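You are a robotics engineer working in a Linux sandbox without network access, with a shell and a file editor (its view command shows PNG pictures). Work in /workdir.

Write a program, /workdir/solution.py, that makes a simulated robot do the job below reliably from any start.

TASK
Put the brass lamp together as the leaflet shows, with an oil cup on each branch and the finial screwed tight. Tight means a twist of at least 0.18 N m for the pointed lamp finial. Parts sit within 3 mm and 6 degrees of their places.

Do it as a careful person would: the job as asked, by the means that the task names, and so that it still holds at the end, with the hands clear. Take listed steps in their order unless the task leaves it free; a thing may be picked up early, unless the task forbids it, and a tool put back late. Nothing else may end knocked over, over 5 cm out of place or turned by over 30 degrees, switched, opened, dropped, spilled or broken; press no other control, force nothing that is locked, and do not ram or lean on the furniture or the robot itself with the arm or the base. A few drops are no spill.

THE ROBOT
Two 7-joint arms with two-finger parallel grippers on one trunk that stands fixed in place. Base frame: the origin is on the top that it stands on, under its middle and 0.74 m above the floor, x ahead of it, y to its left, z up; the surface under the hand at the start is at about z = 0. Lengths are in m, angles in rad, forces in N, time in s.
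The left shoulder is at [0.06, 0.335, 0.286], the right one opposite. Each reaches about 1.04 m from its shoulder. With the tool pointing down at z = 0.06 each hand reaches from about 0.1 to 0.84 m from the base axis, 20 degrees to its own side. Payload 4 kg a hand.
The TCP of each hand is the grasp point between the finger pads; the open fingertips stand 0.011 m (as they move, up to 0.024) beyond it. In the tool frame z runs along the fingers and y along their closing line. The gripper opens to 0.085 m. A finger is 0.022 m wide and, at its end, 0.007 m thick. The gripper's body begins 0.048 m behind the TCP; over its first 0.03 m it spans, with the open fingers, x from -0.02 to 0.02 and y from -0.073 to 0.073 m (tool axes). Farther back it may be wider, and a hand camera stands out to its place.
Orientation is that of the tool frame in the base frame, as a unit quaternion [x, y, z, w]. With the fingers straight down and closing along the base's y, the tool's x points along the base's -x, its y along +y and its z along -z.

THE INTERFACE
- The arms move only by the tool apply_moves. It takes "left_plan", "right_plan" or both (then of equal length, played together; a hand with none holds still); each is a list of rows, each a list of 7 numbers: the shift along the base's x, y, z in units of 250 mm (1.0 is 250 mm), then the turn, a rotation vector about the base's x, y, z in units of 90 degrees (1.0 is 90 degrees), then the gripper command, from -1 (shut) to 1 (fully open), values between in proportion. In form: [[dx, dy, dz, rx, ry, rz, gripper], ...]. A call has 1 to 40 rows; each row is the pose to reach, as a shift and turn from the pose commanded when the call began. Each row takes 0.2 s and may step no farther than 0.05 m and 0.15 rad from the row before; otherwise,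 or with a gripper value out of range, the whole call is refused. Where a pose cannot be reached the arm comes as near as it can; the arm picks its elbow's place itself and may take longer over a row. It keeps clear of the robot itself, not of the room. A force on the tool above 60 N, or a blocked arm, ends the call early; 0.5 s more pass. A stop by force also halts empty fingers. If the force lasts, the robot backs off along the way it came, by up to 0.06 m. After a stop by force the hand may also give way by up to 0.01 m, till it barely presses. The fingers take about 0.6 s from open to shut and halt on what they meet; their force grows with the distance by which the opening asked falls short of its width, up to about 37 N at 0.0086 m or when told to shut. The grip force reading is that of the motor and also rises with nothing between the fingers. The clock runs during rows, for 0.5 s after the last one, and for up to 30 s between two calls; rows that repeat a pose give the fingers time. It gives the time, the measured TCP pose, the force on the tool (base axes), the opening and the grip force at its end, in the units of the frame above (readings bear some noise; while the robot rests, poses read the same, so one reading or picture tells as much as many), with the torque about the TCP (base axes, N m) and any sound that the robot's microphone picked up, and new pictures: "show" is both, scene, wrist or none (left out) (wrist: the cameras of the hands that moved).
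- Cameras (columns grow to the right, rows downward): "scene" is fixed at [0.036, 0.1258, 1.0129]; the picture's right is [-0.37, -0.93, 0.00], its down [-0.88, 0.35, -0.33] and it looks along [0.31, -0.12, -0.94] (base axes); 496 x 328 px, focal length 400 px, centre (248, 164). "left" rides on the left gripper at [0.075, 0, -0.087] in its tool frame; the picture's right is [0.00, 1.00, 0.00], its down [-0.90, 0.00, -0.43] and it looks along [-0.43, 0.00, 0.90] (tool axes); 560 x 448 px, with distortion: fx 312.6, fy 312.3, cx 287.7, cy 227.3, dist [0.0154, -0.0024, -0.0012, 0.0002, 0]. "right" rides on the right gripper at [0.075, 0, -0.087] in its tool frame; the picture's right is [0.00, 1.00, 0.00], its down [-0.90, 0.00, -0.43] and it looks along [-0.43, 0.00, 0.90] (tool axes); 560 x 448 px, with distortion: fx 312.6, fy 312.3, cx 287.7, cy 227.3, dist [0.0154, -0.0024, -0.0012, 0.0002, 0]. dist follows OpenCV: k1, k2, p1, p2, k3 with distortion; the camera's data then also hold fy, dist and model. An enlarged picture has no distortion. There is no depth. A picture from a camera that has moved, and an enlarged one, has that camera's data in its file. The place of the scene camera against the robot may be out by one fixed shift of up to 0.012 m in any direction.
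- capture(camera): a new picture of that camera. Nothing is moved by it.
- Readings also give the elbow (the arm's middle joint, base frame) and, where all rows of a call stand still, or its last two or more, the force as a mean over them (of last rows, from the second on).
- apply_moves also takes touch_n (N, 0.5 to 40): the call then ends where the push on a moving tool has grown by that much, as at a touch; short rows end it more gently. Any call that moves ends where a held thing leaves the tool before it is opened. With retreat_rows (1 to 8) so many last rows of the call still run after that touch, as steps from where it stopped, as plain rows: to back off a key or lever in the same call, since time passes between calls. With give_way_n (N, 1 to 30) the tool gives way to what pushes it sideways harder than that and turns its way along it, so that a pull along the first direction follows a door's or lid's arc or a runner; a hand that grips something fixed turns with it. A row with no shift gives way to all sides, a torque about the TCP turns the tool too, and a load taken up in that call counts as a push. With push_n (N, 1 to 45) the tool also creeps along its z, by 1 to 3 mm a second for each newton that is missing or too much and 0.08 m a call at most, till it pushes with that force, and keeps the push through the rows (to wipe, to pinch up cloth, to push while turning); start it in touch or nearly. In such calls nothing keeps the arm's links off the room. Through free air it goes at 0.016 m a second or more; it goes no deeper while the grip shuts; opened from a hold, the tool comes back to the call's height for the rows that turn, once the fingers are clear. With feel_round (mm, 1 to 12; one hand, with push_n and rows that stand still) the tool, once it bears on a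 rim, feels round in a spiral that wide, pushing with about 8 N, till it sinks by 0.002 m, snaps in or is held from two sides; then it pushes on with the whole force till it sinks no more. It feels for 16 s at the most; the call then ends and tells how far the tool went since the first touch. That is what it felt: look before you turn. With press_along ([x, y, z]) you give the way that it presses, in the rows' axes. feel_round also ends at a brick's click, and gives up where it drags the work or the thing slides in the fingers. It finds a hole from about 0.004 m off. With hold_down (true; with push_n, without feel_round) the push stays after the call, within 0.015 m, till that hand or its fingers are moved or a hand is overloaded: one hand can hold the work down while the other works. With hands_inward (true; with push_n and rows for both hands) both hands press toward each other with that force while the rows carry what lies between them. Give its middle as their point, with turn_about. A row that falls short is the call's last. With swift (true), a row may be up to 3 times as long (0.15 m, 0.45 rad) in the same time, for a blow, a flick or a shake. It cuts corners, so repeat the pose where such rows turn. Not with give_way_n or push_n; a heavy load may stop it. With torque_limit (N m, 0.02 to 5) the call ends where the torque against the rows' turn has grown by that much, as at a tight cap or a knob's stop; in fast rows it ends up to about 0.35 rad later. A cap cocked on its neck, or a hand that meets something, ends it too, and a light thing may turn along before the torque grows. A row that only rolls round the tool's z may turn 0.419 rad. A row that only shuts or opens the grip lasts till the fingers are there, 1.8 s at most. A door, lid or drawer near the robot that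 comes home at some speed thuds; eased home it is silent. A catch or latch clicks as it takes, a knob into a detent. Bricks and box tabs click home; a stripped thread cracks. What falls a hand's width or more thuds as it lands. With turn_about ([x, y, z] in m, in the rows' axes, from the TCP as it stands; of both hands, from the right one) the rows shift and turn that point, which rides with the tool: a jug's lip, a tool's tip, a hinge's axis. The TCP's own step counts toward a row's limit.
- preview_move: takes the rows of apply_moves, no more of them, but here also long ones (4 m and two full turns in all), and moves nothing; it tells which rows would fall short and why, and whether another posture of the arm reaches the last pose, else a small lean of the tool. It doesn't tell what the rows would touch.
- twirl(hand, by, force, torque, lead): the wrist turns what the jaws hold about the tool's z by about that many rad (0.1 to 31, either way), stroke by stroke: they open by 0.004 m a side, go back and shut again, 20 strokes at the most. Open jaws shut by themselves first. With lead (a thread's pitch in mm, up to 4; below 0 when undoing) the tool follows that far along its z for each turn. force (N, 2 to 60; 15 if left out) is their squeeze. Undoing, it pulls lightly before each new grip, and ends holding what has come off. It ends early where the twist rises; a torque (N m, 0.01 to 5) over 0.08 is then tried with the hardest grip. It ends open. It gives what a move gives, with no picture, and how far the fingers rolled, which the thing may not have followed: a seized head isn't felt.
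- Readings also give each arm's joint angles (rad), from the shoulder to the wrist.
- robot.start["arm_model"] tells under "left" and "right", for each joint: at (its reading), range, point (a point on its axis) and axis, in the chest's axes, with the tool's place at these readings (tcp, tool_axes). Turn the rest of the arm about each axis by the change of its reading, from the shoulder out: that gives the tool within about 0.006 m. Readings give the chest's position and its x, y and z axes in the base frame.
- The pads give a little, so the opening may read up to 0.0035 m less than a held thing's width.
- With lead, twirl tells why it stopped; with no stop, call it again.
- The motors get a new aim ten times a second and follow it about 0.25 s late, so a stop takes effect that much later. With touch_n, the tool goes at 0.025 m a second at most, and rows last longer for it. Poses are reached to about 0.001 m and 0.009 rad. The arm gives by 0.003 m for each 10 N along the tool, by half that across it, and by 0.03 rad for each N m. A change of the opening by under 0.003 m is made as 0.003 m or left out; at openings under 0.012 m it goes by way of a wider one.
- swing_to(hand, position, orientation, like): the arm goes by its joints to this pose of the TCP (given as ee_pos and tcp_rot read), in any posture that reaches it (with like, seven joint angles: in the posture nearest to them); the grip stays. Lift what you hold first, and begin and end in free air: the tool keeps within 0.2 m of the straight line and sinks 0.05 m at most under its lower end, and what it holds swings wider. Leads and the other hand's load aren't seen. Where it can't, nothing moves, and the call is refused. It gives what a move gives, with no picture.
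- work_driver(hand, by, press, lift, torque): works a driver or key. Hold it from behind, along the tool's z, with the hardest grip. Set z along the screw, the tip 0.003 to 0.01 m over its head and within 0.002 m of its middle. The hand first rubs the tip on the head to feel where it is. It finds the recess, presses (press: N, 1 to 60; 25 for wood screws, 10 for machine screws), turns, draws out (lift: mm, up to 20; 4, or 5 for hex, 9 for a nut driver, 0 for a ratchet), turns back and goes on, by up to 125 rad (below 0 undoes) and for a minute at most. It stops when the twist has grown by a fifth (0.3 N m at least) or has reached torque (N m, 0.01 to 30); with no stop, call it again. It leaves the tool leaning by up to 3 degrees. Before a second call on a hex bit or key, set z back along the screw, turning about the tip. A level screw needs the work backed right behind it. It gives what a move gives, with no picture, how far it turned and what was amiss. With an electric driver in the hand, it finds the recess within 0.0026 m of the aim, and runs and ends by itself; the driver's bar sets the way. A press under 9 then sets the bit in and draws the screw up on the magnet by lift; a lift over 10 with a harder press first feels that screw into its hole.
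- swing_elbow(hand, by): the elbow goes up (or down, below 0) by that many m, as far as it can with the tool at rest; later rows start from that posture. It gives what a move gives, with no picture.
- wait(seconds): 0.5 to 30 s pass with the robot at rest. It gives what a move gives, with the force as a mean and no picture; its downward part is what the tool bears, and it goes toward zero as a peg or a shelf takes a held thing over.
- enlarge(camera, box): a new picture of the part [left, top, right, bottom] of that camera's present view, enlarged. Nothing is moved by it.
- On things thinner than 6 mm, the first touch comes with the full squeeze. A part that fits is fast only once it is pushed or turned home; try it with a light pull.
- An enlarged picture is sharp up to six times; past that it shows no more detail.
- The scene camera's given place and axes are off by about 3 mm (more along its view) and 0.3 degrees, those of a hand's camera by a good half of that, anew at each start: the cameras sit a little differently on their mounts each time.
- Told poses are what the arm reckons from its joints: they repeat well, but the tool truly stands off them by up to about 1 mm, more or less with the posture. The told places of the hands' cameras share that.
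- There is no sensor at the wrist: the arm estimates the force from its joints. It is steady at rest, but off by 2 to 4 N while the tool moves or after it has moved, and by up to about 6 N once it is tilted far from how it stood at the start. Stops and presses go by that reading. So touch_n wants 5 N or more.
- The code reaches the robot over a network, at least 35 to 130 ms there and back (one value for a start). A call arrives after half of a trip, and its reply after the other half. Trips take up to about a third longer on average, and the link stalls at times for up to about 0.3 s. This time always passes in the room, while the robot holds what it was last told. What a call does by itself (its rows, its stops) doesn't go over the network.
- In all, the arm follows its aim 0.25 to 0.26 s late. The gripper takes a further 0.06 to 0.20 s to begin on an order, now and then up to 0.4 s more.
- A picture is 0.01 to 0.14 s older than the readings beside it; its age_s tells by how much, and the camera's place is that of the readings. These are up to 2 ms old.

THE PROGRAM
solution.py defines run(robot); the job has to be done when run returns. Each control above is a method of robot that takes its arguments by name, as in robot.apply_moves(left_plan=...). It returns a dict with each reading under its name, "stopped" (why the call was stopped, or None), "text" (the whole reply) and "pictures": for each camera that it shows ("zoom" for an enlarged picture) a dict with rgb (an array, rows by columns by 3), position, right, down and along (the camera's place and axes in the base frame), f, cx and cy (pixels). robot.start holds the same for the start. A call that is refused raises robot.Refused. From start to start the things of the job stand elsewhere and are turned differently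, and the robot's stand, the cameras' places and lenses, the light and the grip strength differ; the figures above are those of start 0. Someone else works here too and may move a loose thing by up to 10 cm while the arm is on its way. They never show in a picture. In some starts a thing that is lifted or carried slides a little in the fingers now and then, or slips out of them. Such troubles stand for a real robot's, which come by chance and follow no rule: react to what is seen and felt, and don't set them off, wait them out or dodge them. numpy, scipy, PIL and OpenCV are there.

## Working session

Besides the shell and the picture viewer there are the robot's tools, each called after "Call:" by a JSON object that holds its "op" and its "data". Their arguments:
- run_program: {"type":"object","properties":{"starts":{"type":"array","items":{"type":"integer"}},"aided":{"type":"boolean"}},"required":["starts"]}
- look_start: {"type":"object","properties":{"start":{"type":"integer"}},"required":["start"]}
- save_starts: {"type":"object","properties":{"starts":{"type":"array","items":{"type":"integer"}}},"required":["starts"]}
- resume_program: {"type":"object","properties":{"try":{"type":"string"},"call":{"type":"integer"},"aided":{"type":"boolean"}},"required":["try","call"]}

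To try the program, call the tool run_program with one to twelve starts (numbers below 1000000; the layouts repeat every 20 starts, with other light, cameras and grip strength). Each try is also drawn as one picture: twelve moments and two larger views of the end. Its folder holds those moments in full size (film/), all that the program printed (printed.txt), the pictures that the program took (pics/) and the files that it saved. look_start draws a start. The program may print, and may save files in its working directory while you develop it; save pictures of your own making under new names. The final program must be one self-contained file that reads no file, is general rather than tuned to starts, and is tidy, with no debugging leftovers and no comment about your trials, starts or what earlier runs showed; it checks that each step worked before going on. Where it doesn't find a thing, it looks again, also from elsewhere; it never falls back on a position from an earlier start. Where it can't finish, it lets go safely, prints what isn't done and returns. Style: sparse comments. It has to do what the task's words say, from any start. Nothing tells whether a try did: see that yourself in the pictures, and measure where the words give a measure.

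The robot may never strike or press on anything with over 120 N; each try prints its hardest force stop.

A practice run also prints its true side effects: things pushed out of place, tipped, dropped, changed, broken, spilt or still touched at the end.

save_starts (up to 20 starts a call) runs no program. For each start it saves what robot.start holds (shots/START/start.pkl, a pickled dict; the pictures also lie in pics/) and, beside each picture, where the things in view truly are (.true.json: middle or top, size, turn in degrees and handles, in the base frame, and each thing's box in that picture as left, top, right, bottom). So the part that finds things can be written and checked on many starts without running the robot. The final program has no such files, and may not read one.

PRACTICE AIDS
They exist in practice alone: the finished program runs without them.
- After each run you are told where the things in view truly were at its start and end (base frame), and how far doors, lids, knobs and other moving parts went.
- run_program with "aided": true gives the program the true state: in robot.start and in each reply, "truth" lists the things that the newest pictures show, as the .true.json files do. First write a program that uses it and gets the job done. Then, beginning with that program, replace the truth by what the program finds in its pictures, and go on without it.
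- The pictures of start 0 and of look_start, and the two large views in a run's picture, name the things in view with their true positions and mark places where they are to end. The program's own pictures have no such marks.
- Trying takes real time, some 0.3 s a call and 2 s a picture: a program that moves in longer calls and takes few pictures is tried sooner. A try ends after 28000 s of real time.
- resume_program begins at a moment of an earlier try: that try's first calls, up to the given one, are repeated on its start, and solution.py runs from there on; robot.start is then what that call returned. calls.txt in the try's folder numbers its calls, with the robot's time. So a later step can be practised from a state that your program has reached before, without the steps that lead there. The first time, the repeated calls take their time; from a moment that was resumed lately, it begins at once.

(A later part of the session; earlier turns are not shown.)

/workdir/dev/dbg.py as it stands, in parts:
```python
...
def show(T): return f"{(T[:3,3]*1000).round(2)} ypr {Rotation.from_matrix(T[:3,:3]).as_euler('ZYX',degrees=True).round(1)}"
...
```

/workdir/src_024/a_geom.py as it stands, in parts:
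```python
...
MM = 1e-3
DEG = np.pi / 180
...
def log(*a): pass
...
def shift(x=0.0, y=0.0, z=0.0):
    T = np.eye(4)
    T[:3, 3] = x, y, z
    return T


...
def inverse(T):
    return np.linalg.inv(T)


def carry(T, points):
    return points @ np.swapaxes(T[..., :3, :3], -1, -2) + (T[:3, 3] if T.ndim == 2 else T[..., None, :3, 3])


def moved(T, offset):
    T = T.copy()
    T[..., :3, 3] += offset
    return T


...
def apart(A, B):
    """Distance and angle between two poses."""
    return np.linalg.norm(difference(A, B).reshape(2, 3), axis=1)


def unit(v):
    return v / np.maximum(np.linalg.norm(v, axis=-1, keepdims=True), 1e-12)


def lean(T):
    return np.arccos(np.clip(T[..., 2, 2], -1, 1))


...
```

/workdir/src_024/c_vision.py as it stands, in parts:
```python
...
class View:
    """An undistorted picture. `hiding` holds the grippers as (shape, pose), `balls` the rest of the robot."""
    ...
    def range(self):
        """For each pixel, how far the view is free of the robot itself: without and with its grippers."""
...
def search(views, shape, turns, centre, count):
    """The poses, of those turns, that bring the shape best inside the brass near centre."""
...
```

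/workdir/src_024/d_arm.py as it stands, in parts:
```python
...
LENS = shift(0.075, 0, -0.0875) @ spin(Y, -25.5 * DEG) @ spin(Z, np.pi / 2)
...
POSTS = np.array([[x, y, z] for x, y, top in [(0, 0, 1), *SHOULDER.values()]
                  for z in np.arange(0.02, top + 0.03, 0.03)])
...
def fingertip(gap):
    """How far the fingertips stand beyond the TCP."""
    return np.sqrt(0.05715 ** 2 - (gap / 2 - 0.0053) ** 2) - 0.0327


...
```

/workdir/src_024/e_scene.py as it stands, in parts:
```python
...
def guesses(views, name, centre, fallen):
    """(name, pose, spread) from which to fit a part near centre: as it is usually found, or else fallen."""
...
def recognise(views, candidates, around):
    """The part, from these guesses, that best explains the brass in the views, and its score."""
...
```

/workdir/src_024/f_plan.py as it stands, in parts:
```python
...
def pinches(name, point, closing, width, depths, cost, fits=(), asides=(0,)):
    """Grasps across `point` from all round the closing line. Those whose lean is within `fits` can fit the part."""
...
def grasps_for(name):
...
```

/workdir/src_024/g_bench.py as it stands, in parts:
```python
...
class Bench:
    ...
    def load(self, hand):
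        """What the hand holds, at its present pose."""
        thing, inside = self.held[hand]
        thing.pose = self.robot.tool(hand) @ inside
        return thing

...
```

Call:
{"op": "run_program", "data": {"starts": [21,22,25,27,29,30,33,34]}}

```text
start 21: the program ran to its end; ended at 1618 s after 1139 calls; force stops 0; side effects: none; picture: runs/024_start21/film.png
truly, at the start (base frame, m): lamp foot middle [0.368, -0.052, 0.097], turned 77.0 degrees; thick lamp stem middle [0.274, -0.242, 0.032], turned -15.0 degrees; five-slot lamp hub middle [0.248, -0.312, 0.014], turned -90.0 degrees; slim lamp stem middle [0.125, -0.235, 0.025], turned 21.0 degrees; wide oil bowl middle [0.238, -0.403, 0.014], turned -4.0 degrees; lamp branch middle [0.27, 0.358, 0.018], turned 93.0 degrees; small oil cup middle [0.148, -0.326, 0.014], turned 140.0 degrees; lamp branch middle [0.21, 0.239, 0.019], turned 35.0 degrees; small oil cup middle [0.35, -0.331, 0.018], turned -32.0 degrees; lamp branch middle [0.333, 0.358, 0.016], turned -132.0 degrees; small oil cup middle [0.333, -0.432, 0.018], turned -90.0 degrees; lamp branch middle [0.289, 0.123, 0.021], turned -144.0 degrees; small oil cup middle [0.418, -0.312, 0.018], turned -90.0 degrees; lamp branch middle [0.39, 0.258, 0.021], turned 86.0 degrees; small oil cup middle [0.438, -0.238, 0.018], turned -138.0 degrees; pointed lamp finial middle [0.242, -0.161, 0.014], turned 121.0 degrees
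truly, at the end (base frame, m): lamp foot middle [0.368, -0.052, 0.097], turned 77.0 degrees; thick lamp stem middle [0.368, -0.053, 0.064], turned -15.0 degrees; five-slot lamp hub middle [0.368, -0.052, 0.102], turned -112.0 degrees; wide oil bowl middle [0.369, -0.052, 0.172], turned -1.0 degrees; lamp branch middle [0.371, 0.004, 0.113], turned 86.0 degrees; small oil cup middle [0.288, -0.02, 0.136], turned 143.0 degrees; lamp branch middle [0.422, -0.038, 0.113], turned 14.0 degrees; small oil cup middle [0.313, -0.118, 0.136], turned -28.0 degrees; lamp branch middle [0.398, -0.099, 0.113], turned -58.0 degrees; small oil cup middle [0.373, 0.034, 0.136], turned -64.0 degrees; lamp branch middle [0.316, -0.031, 0.113], turned 158.0 degrees; small oil cup middle [0.452, -0.031, 0.136], turned -45.0 degrees; lamp branch middle [0.332, -0.095, 0.113], turned -130.0 degrees; small oil cup middle [0.415, -0.124, 0.136], turned -102.0 degrees; pointed lamp finial middle [0.368, -0.052, 0.209], turned 99.0 degrees; yellow t-shirt middle [0.204, 0.717, 0.028], its own corners (two of the hem, then the upper outer ends) [[0.181, 0.666, 0.001], [0.126, 0.768, 0.002], [0.122, 0.761, 0.002], [0.251, 0.693, 0.001]], the middle of its top edge [0.262, 0.765, 0.005], 19% lying open
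Setback: the fingers missed the branch.
Setback: the left hand fell short of its goal (the held thing left the tool).
Setback: the branch has slipped out of the left hand.
The lamp is together and the finial is tight.

start 22: the program ran to its end; ended at 1800 s after 1302 calls; force stops 0; side effects: none; picture: runs/024_start22/film.png
truly, at the start (base frame, m): lamp foot middle [0.309, 0.081, 0.097], turned -98.0 degrees; thick lamp stem middle [0.272, -0.201, 0.032], turned -61.0 degrees; five-slot lamp hub middle [0.198, -0.162, 0.014], turned -90.0 degrees; slim lamp stem middle [0.055, -0.13, 0.025], turned 94.0 degrees; wide oil bowl middle [0.198, -0.262, 0.014], turned -90.0 degrees; lamp branch middle [0.346, 0.471, 0.021], turned -65.0 degrees; small oil cup middle [0.283, -0.103, 0.018], turned -113.0 degrees; lamp branch middle [0.164, 0.472, 0.017], turned -98.0 degrees; small oil cup middle [0.055, -0.206, 0.014], turned -82.0 degrees; lamp branch middle [0.315, 0.353, 0.027], turned -6.0 degrees; small oil cup middle [0.283, -0.282, 0.018], turned -90.0 degrees; lamp branch middle [0.179, 0.324, 0.021], turned 84.0 degrees; small oil cup middle [0.392, -0.15, 0.018], turned -147.0 degrees; lamp branch middle [0.395, 0.238, 0.009], turned 100.0 degrees; small oil cup middle [0.343, -0.239, 0.018], turned 9.0 degrees; pointed lamp finial middle [0.368, -0.072, 0.031], turned -90.0 degrees
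truly, at the end (base frame, m): lamp foot middle [0.309, 0.081, 0.097], turned -98.0 degrees; five-slot lamp hub middle [0.309, 0.082, 0.102], turned -128.0 degrees; wide oil bowl middle [0.309, 0.081, 0.172], turned -61.0 degrees; lamp branch middle [0.263, 0.05, 0.113], turned -146.0 degrees; small oil cup middle [0.337, 0.163, 0.136], turned -70.0 degrees; lamp branch middle [0.325, 0.028, 0.113], turned -74.0 degrees; small oil cup middle [0.241, 0.134, 0.136], turned -116.0 degrees; lamp branch middle [0.365, 0.08, 0.113], turned -2.0 degrees; small oil cup middle [0.238, 0.033, 0.136], turned -117.0 degrees; lamp branch middle [0.328, 0.134, 0.113], turned 70.0 degrees; small oil cup middle [0.334, -0.001, 0.136], turned -145.0 degrees; lamp branch middle [0.265, 0.116, 0.113], turned 142.0 degrees; small oil cup middle [0.395, 0.079, 0.136], turned 10.0 degrees; pointed lamp finial middle [0.309, 0.081, 0.209], turned -91.0 degrees; yellow t-shirt middle [0.154, 0.867, 0.028], its own corners (two of the hem, then the upper outer ends) [[0.131, 0.816, 0.001], [0.076, 0.918, 0.002], [0.072, 0.911, 0.002], [0.201, 0.843, 0.001]], the middle of its top edge [0.212, 0.915, 0.005], 19% lying open
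Setback: the branch is not where it was.
Setback: the branch cannot be fitted with this grip.
Setback: the right hand fell short of its goal (the held thing left the tool).
Setback: the cup has slipped out of the right hand.
The lamp is together and the finial is tight.

start 25: the program ran to its end; ended at 1325 s after 929 calls; force stops 0; side effects: none; picture: runs/024_start25/film.png
truly, at the start (base frame, m): lamp foot middle [0.346, 0.052, 0.097], turned -5.0 degrees; thick lamp stem middle [0.107, -0.141, 0.028], turned 108.0 degrees; five-slot lamp hub middle [0.26, -0.211, 0.014], turned 170.0 degrees; slim lamp stem middle [0.118, -0.24, 0.025], turned -53.0 degrees; wide oil bowl middle [0.264, -0.316, 0.014], turned 11.0 degrees; lamp branch middle [0.218, 0.349, 0.025], turned -70.0 degrees; small oil cup middle [0.333, -0.192, 0.018], turned -90.0 degrees; lamp branch middle [0.204, 0.23, 0.012], turned 137.0 degrees; small oil cup middle [0.353, -0.279, 0.018], turned 89.0 degrees; lamp branch middle [0.294, 0.457, 0.018], turned 99.0 degrees; small oil cup middle [0.333, -0.332, 0.018], turned -90.0 degrees; lamp branch middle [0.3, 0.233, 0.013], turned -72.0 degrees; small oil cup middle [0.307, -0.101, 0.018], turned -111.0 degrees; lamp branch middle [0.413, 0.287, 0.018], turned 11.0 degrees; small oil cup middle [0.427, -0.062, 0.014], turned 23.0 degrees; pointed lamp finial middle [0.425, -0.268, 0.019], turned 92.0 degrees
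truly, at the end (base frame, m): lamp foot middle [0.346, 0.052, 0.097], turned -5.0 degrees; five-slot lamp hub middle [0.346, 0.052, 0.102], turned 162.0 degrees; wide oil bowl middle [0.346, 0.051, 0.172], turned 9.0 degrees; lamp branch middle [0.301, 0.085, 0.113], turned 144.0 degrees; small oil cup middle [0.276, 0.002, 0.136], turned -69.0 degrees; lamp branch middle [0.3, 0.02, 0.113], turned -144.0 degrees; small oil cup middle [0.432, 0.052, 0.136], turned 75.0 degrees; lamp branch middle [0.363, -0.001, 0.113], turned -72.0 degrees; small oil cup middle [0.276, 0.103, 0.136], turned -81.0 degrees; lamp branch middle [0.363, 0.105, 0.113], turned 72.0 degrees; small oil cup middle [0.373, 0.134, 0.136], turned -116.0 degrees; lamp branch middle [0.401, 0.052, 0.113], turned 0.0 degrees; small oil cup middle [0.372, -0.03, 0.136], turned 10.0 degrees; pointed lamp finial middle [0.346, 0.052, 0.209], turned -93.0 degrees; yellow t-shirt middle [0.204, 0.817, 0.028], its own corners (two of the hem, then the upper outer ends) [[0.181, 0.766, 0.001], [0.126, 0.868, 0.002], [0.122, 0.861, 0.002], [0.251, 0.793, 0.001]], the middle of its top edge [0.262, 0.865, 0.005], 19% lying open
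The lamp is together and the finial is tight.

start 27: the program ran to its end; ended at 1939 s after 1347 calls; force stops 0; side effects: none; picture: runs/024_start27/film.png
truly, at the start (base frame, m): lamp foot middle [0.368, 0.091, 0.097], turned -98.0 degrees; thick lamp stem middle [0.132, -0.183, 0.028], turned 150.0 degrees; five-slot lamp hub middle [0.248, -0.212, 0.014], turned -90.0 degrees; slim lamp stem middle [0.319, -0.202, 0.029], turned 163.0 degrees; wide oil bowl middle [0.248, -0.312, 0.014], turned -90.0 degrees; lamp branch middle [0.264, 0.453, 0.014], turned -62.0 degrees; small oil cup middle [0.254, -0.126, 0.018], turned 64.0 degrees; lamp branch middle [0.307, 0.378, 0.035], turned 180.0 degrees; small oil cup middle [0.319, -0.254, 0.018], turned -80.0 degrees; lamp branch middle [0.203, 0.329, 0.012], turned 142.0 degrees; small oil cup middle [0.333, -0.332, 0.018], turned -90.0 degrees; lamp branch middle [0.262, 0.226, 0.021], turned 145.0 degrees; small oil cup middle [0.249, -0.061, 0.014], turned -97.0 degrees; lamp branch middle [0.377, 0.263, 0.021], turned 92.0 degrees; small oil cup middle [0.393, -0.183, 0.018], turned -71.0 degrees; pointed lamp finial middle [0.361, -0.048, 0.015], turned 49.0 degrees
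truly, at the end (base frame, m): lamp foot middle [0.368, 0.091, 0.097], turned -98.0 degrees; five-slot lamp hub middle [0.367, 0.091, 0.102], turned -97.0 degrees; wide oil bowl middle [0.368, 0.091, 0.172], turned -90.0 degrees; lamp branch middle [0.344, 0.04, 0.113], turned -115.0 degrees; small oil cup middle [0.35, 0.175, 0.136], turned 32.0 degrees; lamp branch middle [0.416, 0.118, 0.113], turned 29.0 degrees; small oil cup middle [0.282, 0.101, 0.136], turned -67.0 degrees; lamp branch middle [0.356, 0.146, 0.113], turned 101.0 degrees; small oil cup middle [0.431, 0.033, 0.136], turned -163.0 degrees; lamp branch middle [0.312, 0.098, 0.113], turned 173.0 degrees; small oil cup middle [0.442, 0.133, 0.136], turned -73.0 degrees; lamp branch middle [0.409, 0.053, 0.113], turned -43.0 degrees; small oil cup middle [0.332, 0.013, 0.136], turned -78.0 degrees; pointed lamp finial middle [0.368, 0.091, 0.209], turned 71.0 degrees; yellow t-shirt middle [0.204, 0.817, 0.028], its own corners (two of the hem, then the upper outer ends) [[0.181, 0.766, 0.001], [0.126, 0.868, 0.002], [0.122, 0.861, 0.002], [0.251, 0.793, 0.001]], the middle of its top edge [0.262, 0.865, 0.005], 19% lying open
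Setback: the branch cannot be fitted with this grip.
Setback: the fingers missed the branch.
Setback: the finial cannot be fitted with this grip.
The lamp is together and the finial is tight.

start 29: the program ran to its end; ended at 2546 s after 1685 calls; force stops 0; side effects: none; picture: runs/024_start29/film.png
truly, at the start (base frame, m): lamp foot middle [0.379, 0.059, 0.097], turned -15.0 degrees; thick lamp stem middle [0.248, -0.122, 0.032], turned -90.0 degrees; five-slot lamp hub middle [0.158, -0.199, 0.01], turned -137.0 degrees; slim lamp stem middle [0.131, -0.283, 0.025], turned -19.0 degrees; wide oil bowl middle [0.248, -0.312, 0.014], turned -90.0 degrees; lamp branch middle [0.271, 0.251, 0.013], turned -115.0 degrees; small oil cup middle [0.31, -0.178, 0.018], turned 163.0 degrees; lamp branch middle [0.304, 0.362, 0.021], turned 95.0 degrees; small oil cup middle [0.333, -0.262, 0.018], turned -90.0 degrees; lamp branch middle [0.417, 0.282, 0.013], turned -20.0 degrees; small oil cup middle [0.333, -0.332, 0.018], turned -90.0 degrees; lamp branch middle [0.414, 0.204, 0.017], turned -154.0 degrees; small oil cup middle [0.442, -0.21, 0.018], turned 31.0 degrees; lamp branch middle [0.216, 0.231, 0.014], turned 33.0 degrees; small oil cup middle [0.418, -0.302, 0.018], turned -90.0 degrees; pointed lamp finial middle [0.366, -0.05, 0.015], turned 66.0 degrees
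truly, at the end (base frame, m): lamp foot middle [0.379, 0.059, 0.097], turned -15.0 degrees; thick lamp stem middle [0.379, 0.059, 0.064], turned -76.0 degrees; five-slot lamp hub middle [0.379, 0.058, 0.102], turned -124.0 degrees; slim lamp stem middle [0.38, 0.059, 0.137], turned -19.0 degrees; wide oil bowl middle [0.38, 0.059, 0.172], turned -31.0 degrees; lamp branch middle [0.394, 0.112, 0.113], turned 74.0 degrees; small oil cup middle [0.312, 0.005, 0.136], turned 166.0 degrees; lamp branch middle [0.333, 0.089, 0.113], turned 146.0 degrees; small oil cup middle [0.307, 0.106, 0.136], turned -80.0 degrees; lamp branch middle [0.435, 0.061, 0.113], turned 2.0 degrees; small oil cup middle [0.402, 0.141, 0.136], turned -151.0 degrees; lamp branch middle [0.335, 0.024, 0.113], turned -142.0 degrees; small oil cup middle [0.409, -0.022, 0.136], turned 69.0 degrees; lamp branch middle [0.399, 0.006, 0.113], turned -70.0 degrees; small oil cup middle [0.465, 0.062, 0.136], turned -88.0 degrees; pointed lamp finial middle [0.379, 0.059, 0.209], turned -108.0 degrees
Setback: the right hand fell short of its goal (the held thing left the tool).
Setback: the branch has slipped out of the right hand.
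Setback: the left hand fell short of its goal (the held thing left the tool).
Setback: the branch has slipped out of the left hand.
Setback: the part has slid in the fingers.
Setback: the branch has slid in the fingers.
Setback: the branch cannot be fitted with this grip.
Setback: the left hand fell short of its goal (the held thing left the tool).
Setback: the branch has slipped out of the left hand.
Setback: the fingers missed the finial.
The lamp is together and the finial is tight.

start 30: the program ran to its end; ended at 3564 s after 2628 calls; force stops 0; side effects: none; picture: runs/024_start30/film.png
truly, at the start (base frame, m): lamp foot middle [0.35, 0.067, 0.097], turned -1.0 degrees; thick lamp stem middle [0.228, -0.156, 0.032], turned -128.0 degrees; five-slot lamp hub middle [0.172, -0.287, 0.01], turned 177.0 degrees; slim lamp stem middle [0.282, -0.252, 0.029], turned -123.0 degrees; wide oil bowl middle [0.247, -0.323, 0.014], turned -91.0 degrees; lamp branch middle [0.232, 0.458, 0.012], turned 49.0 degrees; small oil cup middle [0.346, -0.175, 0.018], turned 5.0 degrees; lamp branch middle [0.285, 0.33, 0.021], turned 105.0 degrees; small oil cup middle [0.333, -0.273, 0.018], turned -91.0 degrees; lamp branch middle [0.373, 0.386, 0.013], turned -75.0 degrees; small oil cup middle [0.332, -0.343, 0.018], turned -91.0 degrees; lamp branch middle [0.393, 0.259, 0.014], turned -153.0 degrees; small oil cup middle [0.43, -0.058, 0.014], turned -113.0 degrees; lamp branch middle [0.197, 0.212, 0.012], turned -141.0 degrees; small oil cup middle [0.405, -0.324, 0.018], turned 164.0 degrees; pointed lamp finial middle [0.428, -0.214, 0.019], turned -26.0 degrees
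truly, at the end (base frame, m): lamp foot middle [0.35, 0.067, 0.097], turned -1.0 degrees; five-slot lamp hub middle [0.351, 0.066, 0.102], turned -169.0 degrees; wide oil bowl middle [0.35, 0.067, 0.172], turned -116.0 degrees; lamp branch middle [0.327, 0.016, 0.113], turned -115.0 degrees; small oil cup middle [0.414, 0.007, 0.136], turned 3.0 degrees; lamp branch middle [0.4, 0.093, 0.113], turned 29.0 degrees; small oil cup middle [0.265, 0.077, 0.136], turned -83.0 degrees; lamp branch middle [0.392, 0.028, 0.113], turned -43.0 degrees; small oil cup middle [0.335, 0.151, 0.136], turned -100.0 degrees; lamp branch middle [0.296, 0.073, 0.113], turned 173.0 degrees; small oil cup middle [0.426, 0.108, 0.136], turned -68.0 degrees; lamp branch middle [0.341, 0.121, 0.113], turned 101.0 degrees; small oil cup middle [0.315, -0.012, 0.136], turned -125.0 degrees; pointed lamp finial middle [0.35, 0.067, 0.209], turned 35.0 degrees
Setback: the left arm was stopped on its way (the held thing left the tool).
Setback: the branch has slipped out of the left hand.
Setback: the branch does not go on.
Setback: the branch has slid in the fingers.
Setback: the branch cannot be fitted with this grip.
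Setback: the part has slid in the fingers.
Setback: the fingers missed the branch.
Setback: the branch has slipped out of the left hand.
Setback: the left hand fell short of its goal (the held thing left the tool).
Setback: the branch has slipped out of the left hand.
Setback: the left hand fell short of its goal (the held thing left the tool).
Setback: the branch has slipped out of the left hand.
Setback: the left hand fell short of its goal (the held thing left the tool).
Setback: the branch has slipped out of the left hand.
Setback: the branch cannot be fitted with this grip.
Setback: the fingers missed the branch.
Setback: the right arm was stopped on its way (the held thing left the tool).
Setback: the branch has slipped out of the right hand.
Setback: the branch cannot be fitted with this grip.
The lamp is together and the finial is tight.

start 33: the program ran to its end; ended at 1893 s after 1280 calls; force stops 0; side effects: none; picture: runs/024_start33/film.png
truly, at the start (base frame, m): lamp foot middle [0.301, -0.164, 0.097], turned -143.0 degrees; thick lamp stem middle [0.195, -0.497, 0.032], turned -96.0 degrees; five-slot lamp hub middle [0.087, -0.53, 0.01], turned 141.0 degrees; slim lamp stem middle [0.232, -0.43, 0.029], turned 10.0 degrees; lamp branch middle [0.186, 0.086, 0.021], turned -91.0 degrees; small oil cup middle [0.305, -0.47, 0.018], turned 58.0 degrees; lamp branch middle [0.24, 0.066, 0.013], turned -97.0 degrees; lamp branch middle [0.175, 0.21, 0.018], turned 120.0 degrees; small oil cup middle [0.283, -0.582, 0.018], turned -90.0 degrees; lamp branch middle [0.343, -0.014, 0.021], turned -82.0 degrees; small oil cup middle [0.243, -0.309, 0.014], turned -103.0 degrees; lamp branch middle [0.359, 0.076, 0.019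], turned 162.0 degrees; small oil cup middle [0.39, -0.562, 0.018], turned 155.0 degrees; pointed lamp finial middle [0.189, -0.307, 0.015], turned -13.0 degrees; lamp leaflet middle [0.54, -0.323, 0.133], turned -93.0 degrees; brass parts tray middle [0.283, -0.472, 0.007], turned -90.0 degrees
truly, at the end (base frame, m): lamp foot middle [0.301, -0.164, 0.097], turned -143.0 degrees; thick lamp stem middle [0.301, -0.164, 0.064], turned -125.0 degrees; five-slot lamp hub middle [0.301, -0.164, 0.102], turned 133.0 degrees; slim lamp stem middle [0.301, -0.164, 0.137], turned 11.0 degrees; wide oil bowl middle [0.301, -0.164, 0.172], turned -105.0 degrees; lamp branch middle [0.341, -0.127, 0.113], turned 43.0 degrees; small oil cup middle [0.364, -0.106, 0.136], turned 129.0 degrees; lamp branch middle [0.245, -0.171, 0.113], turned -173.0 degrees; small oil cup middle [0.265, -0.086, 0.136], turned -38.0 degrees; lamp branch middle [0.289, -0.219, 0.113], turned -101.0 degrees; small oil cup middle [0.283, -0.249, 0.136], turned -41.0 degrees; lamp branch middle [0.349, -0.192, 0.113], turned -29.0 degrees; small oil cup middle [0.215, -0.174, 0.136], turned -96.0 degrees; lamp branch middle [0.277, -0.114, 0.113], turned 115.0 degrees; small oil cup middle [0.376, -0.207, 0.136], turned -141.0 degrees; pointed lamp finial middle [0.301, -0.164, 0.209], turned -113.0 degrees
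Setback: the branch has slid in the fingers.
Setback: the branch cannot be fitted with this grip.
Setback: the left hand fell short of its goal (the held thing left the tool).
Setback: the finial has slipped out of the left hand.
Setback: the right hand fell short of its goal (the held thing left the tool).
Setback: the finial has slipped out of the right hand.
The lamp is together and the finial is tight.

start 34: the program ran to its end; ended at 1779 s after 1235 calls; force stops 0; side effects: none; picture: runs/024_start34/film.png
truly, at the start (base frame, m): lamp foot middle [0.357, 0.067, 0.097], turned -99.0 degrees; thick lamp stem middle [0.151, -0.121, 0.028], turned 112.0 degrees; five-slot lamp hub middle [0.118, -0.196, 0.01], turned 179.0 degrees; slim lamp stem middle [0.244, -0.138, 0.029], turned 6.0 degrees; wide oil bowl middle [0.248, -0.312, 0.014], turned -90.0 degrees; lamp branch middle [0.397, 0.405, 0.018], turned 131.0 degrees; small oil cup middle [0.295, -0.126, 0.018], turned 0.0 degrees; lamp branch middle [0.407, 0.34, 0.026], turned -4.0 degrees; small oil cup middle [0.134, -0.265, 0.014], turned -101.0 degrees; lamp branch middle [0.254, 0.428, 0.021], turned -173.0 degrees; small oil cup middle [0.333, -0.332, 0.018], turned -90.0 degrees; lamp branch middle [0.425, 0.223, 0.017], turned 85.0 degrees; small oil cup middle [0.422, -0.171, 0.018], turned -159.0 degrees; lamp branch middle [0.331, 0.148, 0.009], turned 25.0 degrees; small oil cup middle [0.418, -0.302, 0.018], turned -90.0 degrees; pointed lamp finial middle [0.42, -0.051, 0.015], turned 136.0 degrees
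truly, at the end (base frame, m): lamp foot middle [0.324, 0.029, 0.097], turned -100.0 degrees; thick lamp stem middle [0.324, 0.029, 0.064], turned 143.0 degrees; five-slot lamp hub middle [0.324, 0.029, 0.102], turned -136.0 degrees; wide oil bowl middle [0.325, 0.029, 0.172], turned -44.0 degrees; lamp branch middle [0.332, -0.026, 0.113], turned -82.0 degrees; small oil cup middle [0.365, 0.106, 0.136], turned 1.0 degrees; lamp branch middle [0.274, 0.005, 0.113], turned -154.0 degrees; small oil cup middle [0.264, 0.091, 0.136], turned -72.0 degrees; lamp branch middle [0.286, 0.07, 0.113], turned 134.0 degrees; small oil cup middle [0.247, -0.008, 0.136], turned -92.0 degrees; lamp branch middle [0.379, 0.02, 0.113], turned -10.0 degrees; small oil cup middle [0.336, -0.056, 0.136], turned -166.0 degrees; lamp branch middle [0.35, 0.079, 0.113], turned 62.0 degrees; small oil cup middle [0.409, 0.015, 0.136], turned -100.0 degrees; pointed lamp finial middle [0.324, 0.029, 0.209], turned 35.0 degrees; yellow t-shirt middle [0.204, 0.817, 0.028], its own corners (two of the hem, then the upper outer ends) [[0.181, 0.766, 0.001], [0.126, 0.868, 0.002], [0.122, 0.861, 0.002], [0.251, 0.793, 0.001]], the middle of its top edge [0.262, 0.865, 0.005], 19% lying open
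Setback: the lamp is not where it was.
Setback: the branch cannot be fitted with this grip.
The lamp is together and the finial is tight.
```

```bash
cd /workdir && md5sum solution.py; ls runs/024_start30 runs/024_start30/film | head -30; ls runs/024_start30/pics | wc -l; ls runs/024_start30/pics | head -4; grep -v 's apply_moves$\|s enlarge$\|s swing_to$' runs/024_start30/calls.txt | cut -c1-140 | head -40
```

```text
30b24b3e5d0ce1cc8262a6a35b67995b  solution.py
runs/024_start30:
calls.txt
film
film.png
pics
printed.txt
solution.py

runs/024_start30/film:
00_0s.png
01_71s.png
02_172s.png
03_356s.png
04_685s.png
05_938s.png
06_1160s.png
07_1584s.png
08_2162s.png
09_2657s.png
10_3100s.png
11_3564s.png
1816
000_left.json
000_left.png
000_right.json
000_right.png
2591 3383.3 s twirl
2593 3434.7 s twirl
2595 3500.8 s twirl
2597 3509.7 s twirl
2599 3524.7 s twirl
```

View /workdir/runs/024_start30/film.png

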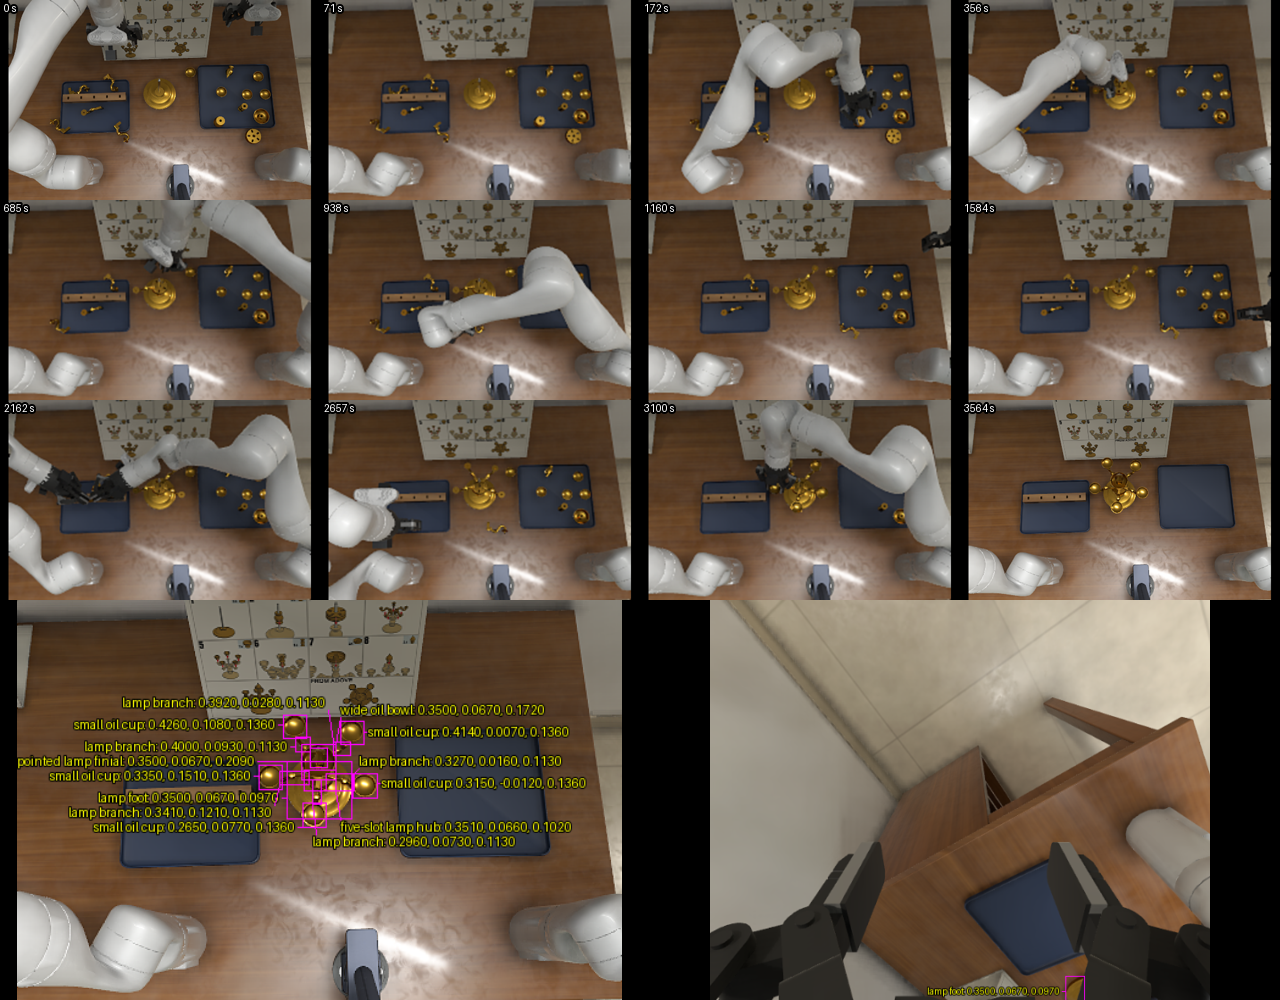

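```bash
cd /workdir/runs/024_start30 && ls pics | sed -n '200,204p'; cat pics/$(ls pics | grep json | sed -n 300p) | head -c 600; echo; python - <<'E'
import re
L=[l.split() for l in open('calls.txt')]
k=0;out=[]
seq=''
for i,l in enumerate(L):
    if l[3]=='enlarge':
        k+=1
        if 900<float(l[1])<2250 and L[i-1][3]=='apply_moves' and L[i-2][3]=='apply_moves' and L[i+1][3]!='enlarge': out.append((k,int(float(l[1]))))
print(k,out)
E
```

```text
1149_zoom.png
114_zoom.json
114_zoom.png
1150_zoom.json
1150_zoom.png
{"position": [0.3849, -0.0875, 0.44], "right": [-0.0022, -1.0, 0.0054], "down": [-0.9372, 0.0039, 0.3488], "along": [-0.3488, -0.0043, -0.9372], "f": 1868.4, "cx": 444.8, "cy": 1166.4, "age_s": 0.046}
905 [(282, 947), (294, 1010), (301, 1038), (520, 1834), (532, 1896), (539, 1933), (591, 2133), (603, 2185)]
```

```bash
cd /workdir/runs/024_start30 && python - <<'E'
import cv2,glob,numpy as np,json
L=[l.split() for l in open('calls.txt')]
E=[(i,float(l[1])) for i,l in enumerate(L) if l[3]=='enlarge']
fs=sorted(glob.glob('pics/*_zoom.png'),key=lambda f:int(f[5:].split('_')[0])); print(len(fs),len(E),fs[:3],E[:3])
ims=[]
for f,(i,t) in zip(fs,E):
    j=json.load(open(f[:-3]+'json'))
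    if 900<t<1950 and j['position'][2]<0.40:
        im=cv2.resize(cv2.imread(f),(210,168),interpolation=cv2.INTER_AREA); cv2.putText(im,f'{i+1} {t:.0f}s',(3,14),0,0.45,(0,255,0),1); ims.append(im)
print(len(ims)); ims=ims[:36]
ims+=[ims[0]*0]*(-len(ims)%6)
cv2.imwrite('/workdir/tmp/a.png',np.vstack([np.hstack(ims[k:k+6]) for k in range(0,len(ims),6)]))
E
```

```text
905 905 ['pics/003_zoom.png', 'pics/004_zoom.png', 'pics/005_zoom.png'] [(2, 2.0), (3, 2.0), (4, 2.6)]
56
```

View /workdir/tmp/a.png

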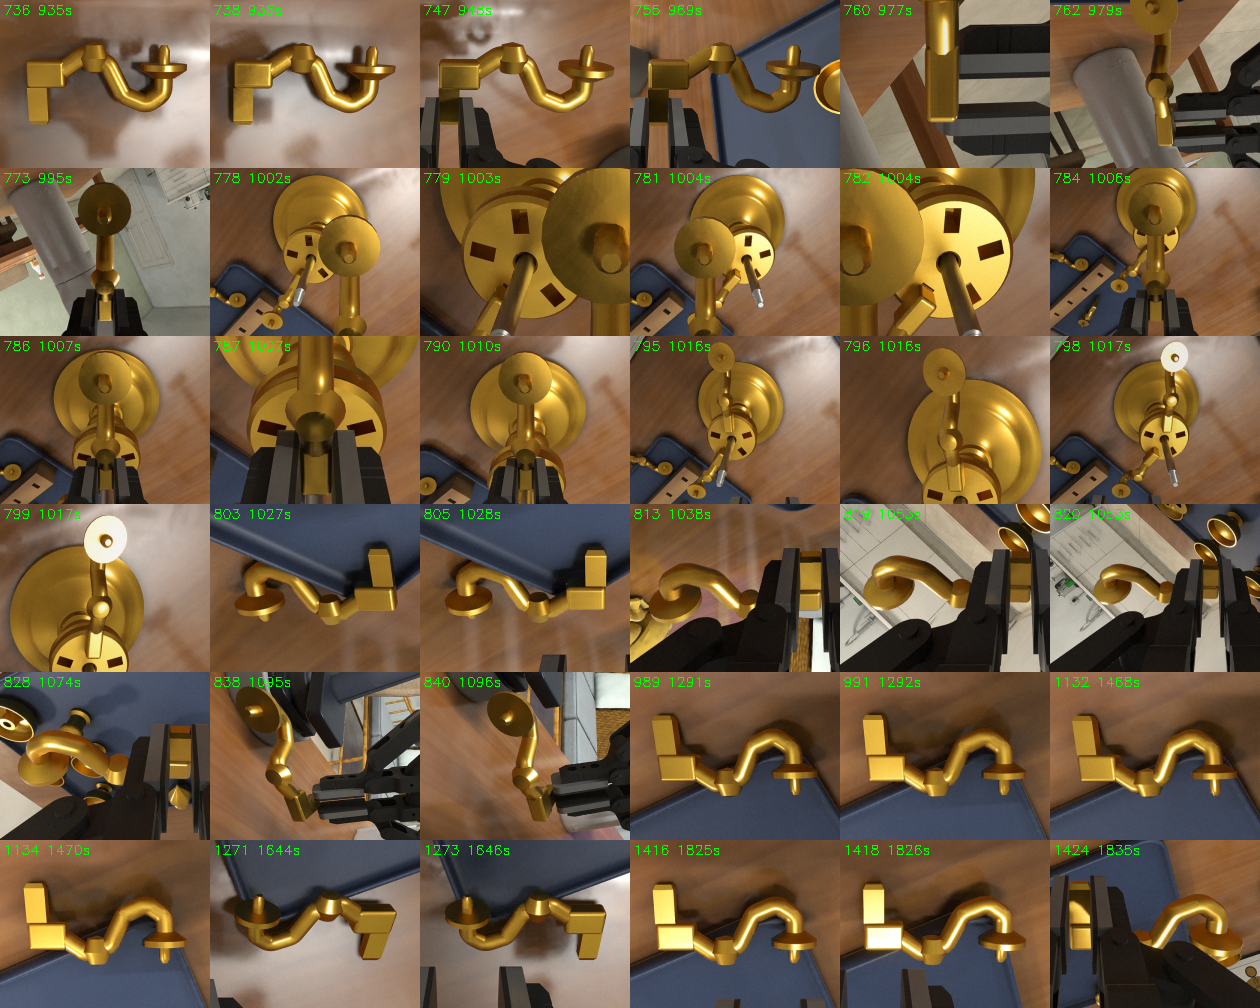

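```bash
cd /workdir && cat > tmp/g30.py <<'E'
import sys,json; sys.path.insert(0,'/workdir/dev')
from dbg import *
def V(n,run='024_start30'):
    f=f'/workdir/runs/{run}/pics/{n:03d}_zoom'; j=json.load(open(f+'.json')); T=shift(*j['position']); T[:3,:3]=Rotation.from_matrix(np.c_[j['right'],j['down'],j['along']]).as_matrix()
    return View(dict(rgb=cv2.imread(f+'.png')[:,:,::-1].copy(),**j),T,[],POSTS[:1])
def tri(vs):
    A=0;b=0
    for v in vs:
        d=unit(v.camera[:3,:3]@np.r_[(v.size/2-v.centre)/v.f,1]); P=np.eye(3)-np.outer(d,d); A=A+P; b=b+P@v.camera[:3,3]
    return np.linalg.solve(A,b)
if __name__=='__main__':
  for n in (803,989,1132,1271,1416):
    vs=[V(n),V(n+2)]; c=tri(vs)
    th,s=recognise(vs,guesses(vs,'branch',c,False),[])
    tool=vs[1].camera@inverse(LENS); tool=moved(tool,-np.maximum(-0.09*tool[:3,2],[-1,-1,0.08]))
    g=inverse(th.pose)@tool; k=min(grasps_for('branch'),key=lambda q:apart(q.tool,g)@[100,3])
    print(n,round(s,2),show(th.pose),'| tcp',(g[:3,3]*1e3).round(0),'z',g[:3,2].round(2),'y',g[:3,1].round(2),'tilt',round(180-lean(tool)/DEG),'| nearest',k.width,k.cost,apart(k.tool,g).round(3),'tip',(carry(k.tool,Z*fingertip(k.width))*1e3).round(1))
E
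python tmp/g30.py; awk '$1>=991 && $1<=1004 || $1>=1134 && $1<=1146' runs/024_start30/calls.txt | tr '\n' ';' | sed 's/ s apply_moves//g'
```

```text
991 1292.5 s enlarge;992 1293.8;993 1294.8;994 1295.8;995 1298.3;996 1299.7;997 1300.6;998 1302.0;999 1303.9;1000 1307.2 s swing_to;1001 1309.2 s swing_to;1002 1310.2;1003 1310.3 s enlarge;1004 1312.5 s swing_to;1134 1469.6 s enlarge;1135 1470.9;1136 1473.5;1137 1475.0;1138 1476.0;1139 1477.5;1140 1479.4;1141 1481.8 s swing_to;1142 1484.3 s swing_to;1143 1486.8 s swing_to;1144 1489.2 s swing_to;1145 1490.2;1146 1490.3 s enlarge;Traceback (most recent call last):
  File "/workdir/tmp/g30.py", line 13, in <module>
    vs=[V(n),V(n+2)]; c=tri(vs)
        ~^^^
  File "/workdir/tmp/g30.py", line 4, in V
    f=f'/workdir/runs/{run}/pics/{n:03d}_zoom'; j=json.load(open(f+'.json')); T=shift(*j['position']); T[:3,:3]=Rotation.from_matrix(np.c_[j['right'],j['down'],j['along']]).as_matrix()
                                                            ~~~~^^^^^^^^^^^
FileNotFoundError: [Errno 2] No such file or directory: '/workdir/runs/024_start30/pics/803_zoom.json'
```

```bash
cd /workdir && python - <<'E'
s=open('tmp/g30.py').read()
s=s.replace("""    f=f'/workdir/runs/{run}/pics/{n:03d}_zoom';""","""    import glob; d=f'/workdir/runs/{run}'; E=[int(l.split()[0]) for l in open(d+'/calls.txt') if 'enlarge' in l]
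    f=sorted(glob.glob(d+'/pics/*_zoom.png'),key=lambda f:int(f.split('/')[-1].split('_')[0]))[E.index(n)][:-4];""")
open('tmp/g30.py','w').write(s)
E
python tmp/g30.py
```

```text
803 0.57 [210.24 431.07  16.48] ypr [ 49.7   8.4 -64.6] | tcp [ -0. -24. -16.] z [0.01 0.99 0.17] y [-1.    0.01  0.  ] tilt 36 | nearest 0.01 1.3 [0.002 0.008] tip [  0.    1.4 -13.3]
989 0.66 [ 183.21 -149.18    9.81] ypr [67.4 -8.5 65.6] | tcp [66. 23. 27.] z [ 0.01 -0.98 -0.18] y [ 1.    0.01 -0.  ] tilt 17 | nearest 0.006 1.3 [0.002 0.006] tip [66.  -2.8 22.6]
1132 0.66 [ 184.7  -150.14   10.08] ypr [68.5 -8.2 65.4] | tcp [67. 23. 26.] z [ 0.01 -0.98 -0.18] y [ 1.    0.01 -0.  ] tilt 17 | nearest 0.006 1.3 [0.002 0.01 ] tip [66.  -2.8 22.6]
1271 0.64 [ 183.8  -147.32    8.99] ypr [68.  -8.9 65.8] | tcp [65. 24. 28.] z [-0.   -0.98 -0.18] y [-1.  0. -0.] tilt 16 | nearest 0.006 1.3 [0.003 0.006] tip [66.  -2.8 22.6]
1416 0.67 [ 185.17 -148.87    9.97] ypr [68.2 -8.9 65.4] | tcp [  1.  25. -11.] z [ 0.01 -0.98 -0.2 ] y [ 1.    0.01 -0.  ] tilt 16 | nearest 0.01 1.3 [0.002 0.024] tip [  0.    0.  -13.6]
```

```bash
cd /workdir && cat > tmp/gs.py <<'E'
import re,glob,sys,collections
R=collections.defaultdict(list)
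for run in sys.argv[1:]:
  for d in sorted(glob.glob(f'/workdir/runs/{run}_start*')):
    cur=None
    for l in open(d+'/log.txt'):
        m=re.search(r' pick (.*?) (left|right) \S+ \S+ \((\S+) (\S+) (\w+)\)',l)
        if m:
            w,c=float(m[3]),float(m[4]); key=(m[1],round(w*1e3,1),round(c,1)) if len(m[4])<5 else (m[1],'rough',''); cur=[key,'ok']; R[key].append(cur); lifted=False
        elif cur and re.search(r'\] (place|relay|rest) ',l): lifted=True
        elif cur and 'SETBACK' in l and cur[1]=='ok':
            t=l.split('SETBACK')[1]
            if 'missed' in t: cur[1]='miss' if not lifted else 'takemiss'
            elif 'slipped' in t or 'left the tool' in t: cur[1]='slip' if not lifted else 'lateslip'
            elif 'slid' in t: cur[1]='slid'
            elif 'unclear' in t: cur[1]='unclear'
            elif 'met some' in t: cur[1]='met'
            elif 'where it was' in t or 'moved' in t: cur[1]='moved'
        elif ' placed ' in l: cur=None
for k in sorted(R,key=str): print(k,dict(collections.Counter(x[1] for x in R[k])))
E
python tmp/gs.py 021 022 023
```

```text
('bowl', 58.5, 0.8) {'ok': 1}
('bowl', 59.2, 0.0) {'ok': 17, 'lateslip': 1}
('branch', 'rough', '') {'ok': 8, 'miss': 3, 'slip': 1, 'lateslip': 1}
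('branch', 10.0, 0.3) {'slip': 1, 'ok': 1}
('branch', 10.0, 0.6) {'ok': 18, 'unclear': 2, 'slid': 2, 'moved': 2, 'lateslip': 2, 'met': 2, 'miss': 1, 'slip': 1}
('branch', 10.0, 1.3) {'ok': 2}
('branch', 35.5, 2.0) {'ok': 5}
('branch', 35.5, 2.3) {'ok': 1}
('branch', 6.0, 1.0) {'ok': 16, 'unclear': 1}
('branch', 6.0, 1.3) {'ok': 3, 'miss': 1}
('branch', 9.4, 0.0) {'ok': 12, 'unclear': 1, 'moved': 7}
('branch', 9.4, 0.1) {'ok': 57, 'slip': 4, 'unclear': 5, 'moved': 5}
('cup', 22.4, 0.5) {'ok': 1}
('cup', 41.0, 0.0) {'ok': 87, 'moved': 2, 'miss': 3, 'slip': 4, 'slid': 1, 'lateslip': 1}
('finial', 'rough', '') {'ok': 1}
('finial', 21.0, 0.3) {'ok': 1}
('finial', 28.5, 0.0) {'ok': 23}
('finial', 28.5, 0.3) {'ok': 10, 'slip': 1}
('finial', 28.5, 1.5) {'ok': 2}
('hub', 58.0, 0.0) {'ok': 21, 'slid': 1, 'slip': 1}
('slim stem', 24.0, 0.0) {'ok': 18}
('thick stem', 32.0, 0.0) {'ok': 21, 'slid': 1, 'moved': 1}
```

```bash
cd /workdir && cat > tmp/cl.py <<'E'
"""cl.py run_startN t0 t1 : close-ups of a final run"""
import cv2,glob,numpy as np,json,sys,os
os.chdir('/workdir/runs/'+sys.argv[1]); t0,t1=map(float,sys.argv[2:4]); n=int(sys.argv[4]) if len(sys.argv)>4 else 24
L=[l.split() for l in open('calls.txt')]
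E=[(i,float(l[1])) for i,l in enumerate(L) if l[3]=='enlarge']
fs=sorted(glob.glob('pics/*_zoom.png'),key=lambda f:int(f[5:].split('_')[0])); ims=[]
for f,(i,t) in zip(fs,E):
    j=json.load(open(f[:-3]+'json'))
    if t0<t<t1 and j['position'][2]<0.40:
        im=cv2.resize(cv2.imread(f),(200,160),interpolation=cv2.INTER_AREA); cv2.putText(im,f'{i+1} {t:.0f}s',(3,14),0,0.45,(0,255,0),1); ims.append(im)
print(len(ims)); ims=ims[:n]
ims+=[ims[0]*0]*(-len(ims)%6)
cv2.imwrite('/workdir/tmp/a.png',np.vstack([np.hstack(ims[k:k+6]) for k in range(0,len(ims),6)]))
E
python tmp/cl.py 024_start30 520 790 30
```

```text
57
```

View /workdir/tmp/a.png

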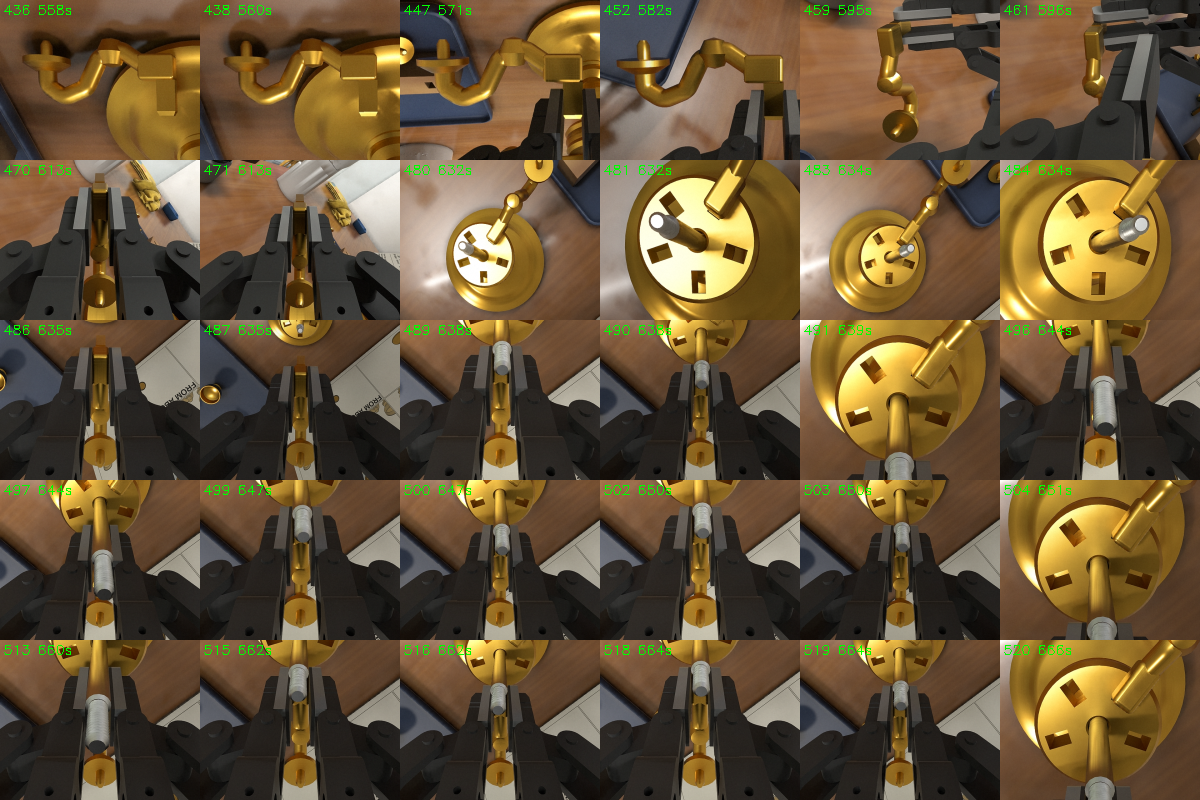

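```bash
cd /workdir && python - <<'E'
import sys; sys.path.insert(0,'/workdir/dev')
from dbg import *
def desc(gs):
    o=collections.defaultdict(list)
    for g in gs:
        if g.tool[0,1]>0:
            tip=carry(g.tool,Z*fingertip(g.width)); d=(tip-np.array([66,0,17.3])*MM)@g.tool[:3,:3]*1e3
            o[round(np.degrees(np.arctan2(g.tool[1,2],-g.tool[2,2])))].append(f'{d[2]:.1f}/{d[0]:.0f}')
    return ' '.join(f'{k}:{",".join(v)}' for k,v in sorted(o.items()) if k>=0)
for y in (-3,0,3): print(y,desc(pinches('branch',(66,y,17.3),X,6,[4.8],1,(),(-6.2,6.2))))
print(desc(pinches('branch',(66,0,17.3),X,6,[7.8,3.3,1.8],1,(),(-6.2,6.2))))
E
```

```text
-3 0:4.8/-9,4.8/3 10:4.3/3 20:3.8/3 30:3.3/4 40:2.9/4 50:2.5/4 60:2.2/5 70:2.0/5 80:1.8/6 90:1.8/6
0 0:4.8/-6,4.8/6 10:4.8/6 20:4.8/6 30:4.8/6 40:4.8/6 50:4.8/6 60:4.8/6 70:4.8/6 80:4.8/6 90:4.8/6
3 0:4.8/-3,4.8/9 10:5.3/9 20:5.8/9 30:6.3/9 40:6.7/8 50:7.1/8 60:7.4/8 70:7.6/7 80:7.8/7 90:7.8/6
0:3.3/-6,3.3/6,1.8/-6,1.8/6 10:3.3/-6,3.3/6,1.8/-6,1.8/6 20:3.3/6,1.8/-6,1.8/6 30:3.3/6,1.8/6 40:3.3/6,1.8/6 50:3.3/6,1.8/6 60:3.3/6,1.8/6 70:3.3/6,1.8/6 80:7.8/6,3.3/6,1.8/6 90:7.8/6,3.3/6,1.8/6
```

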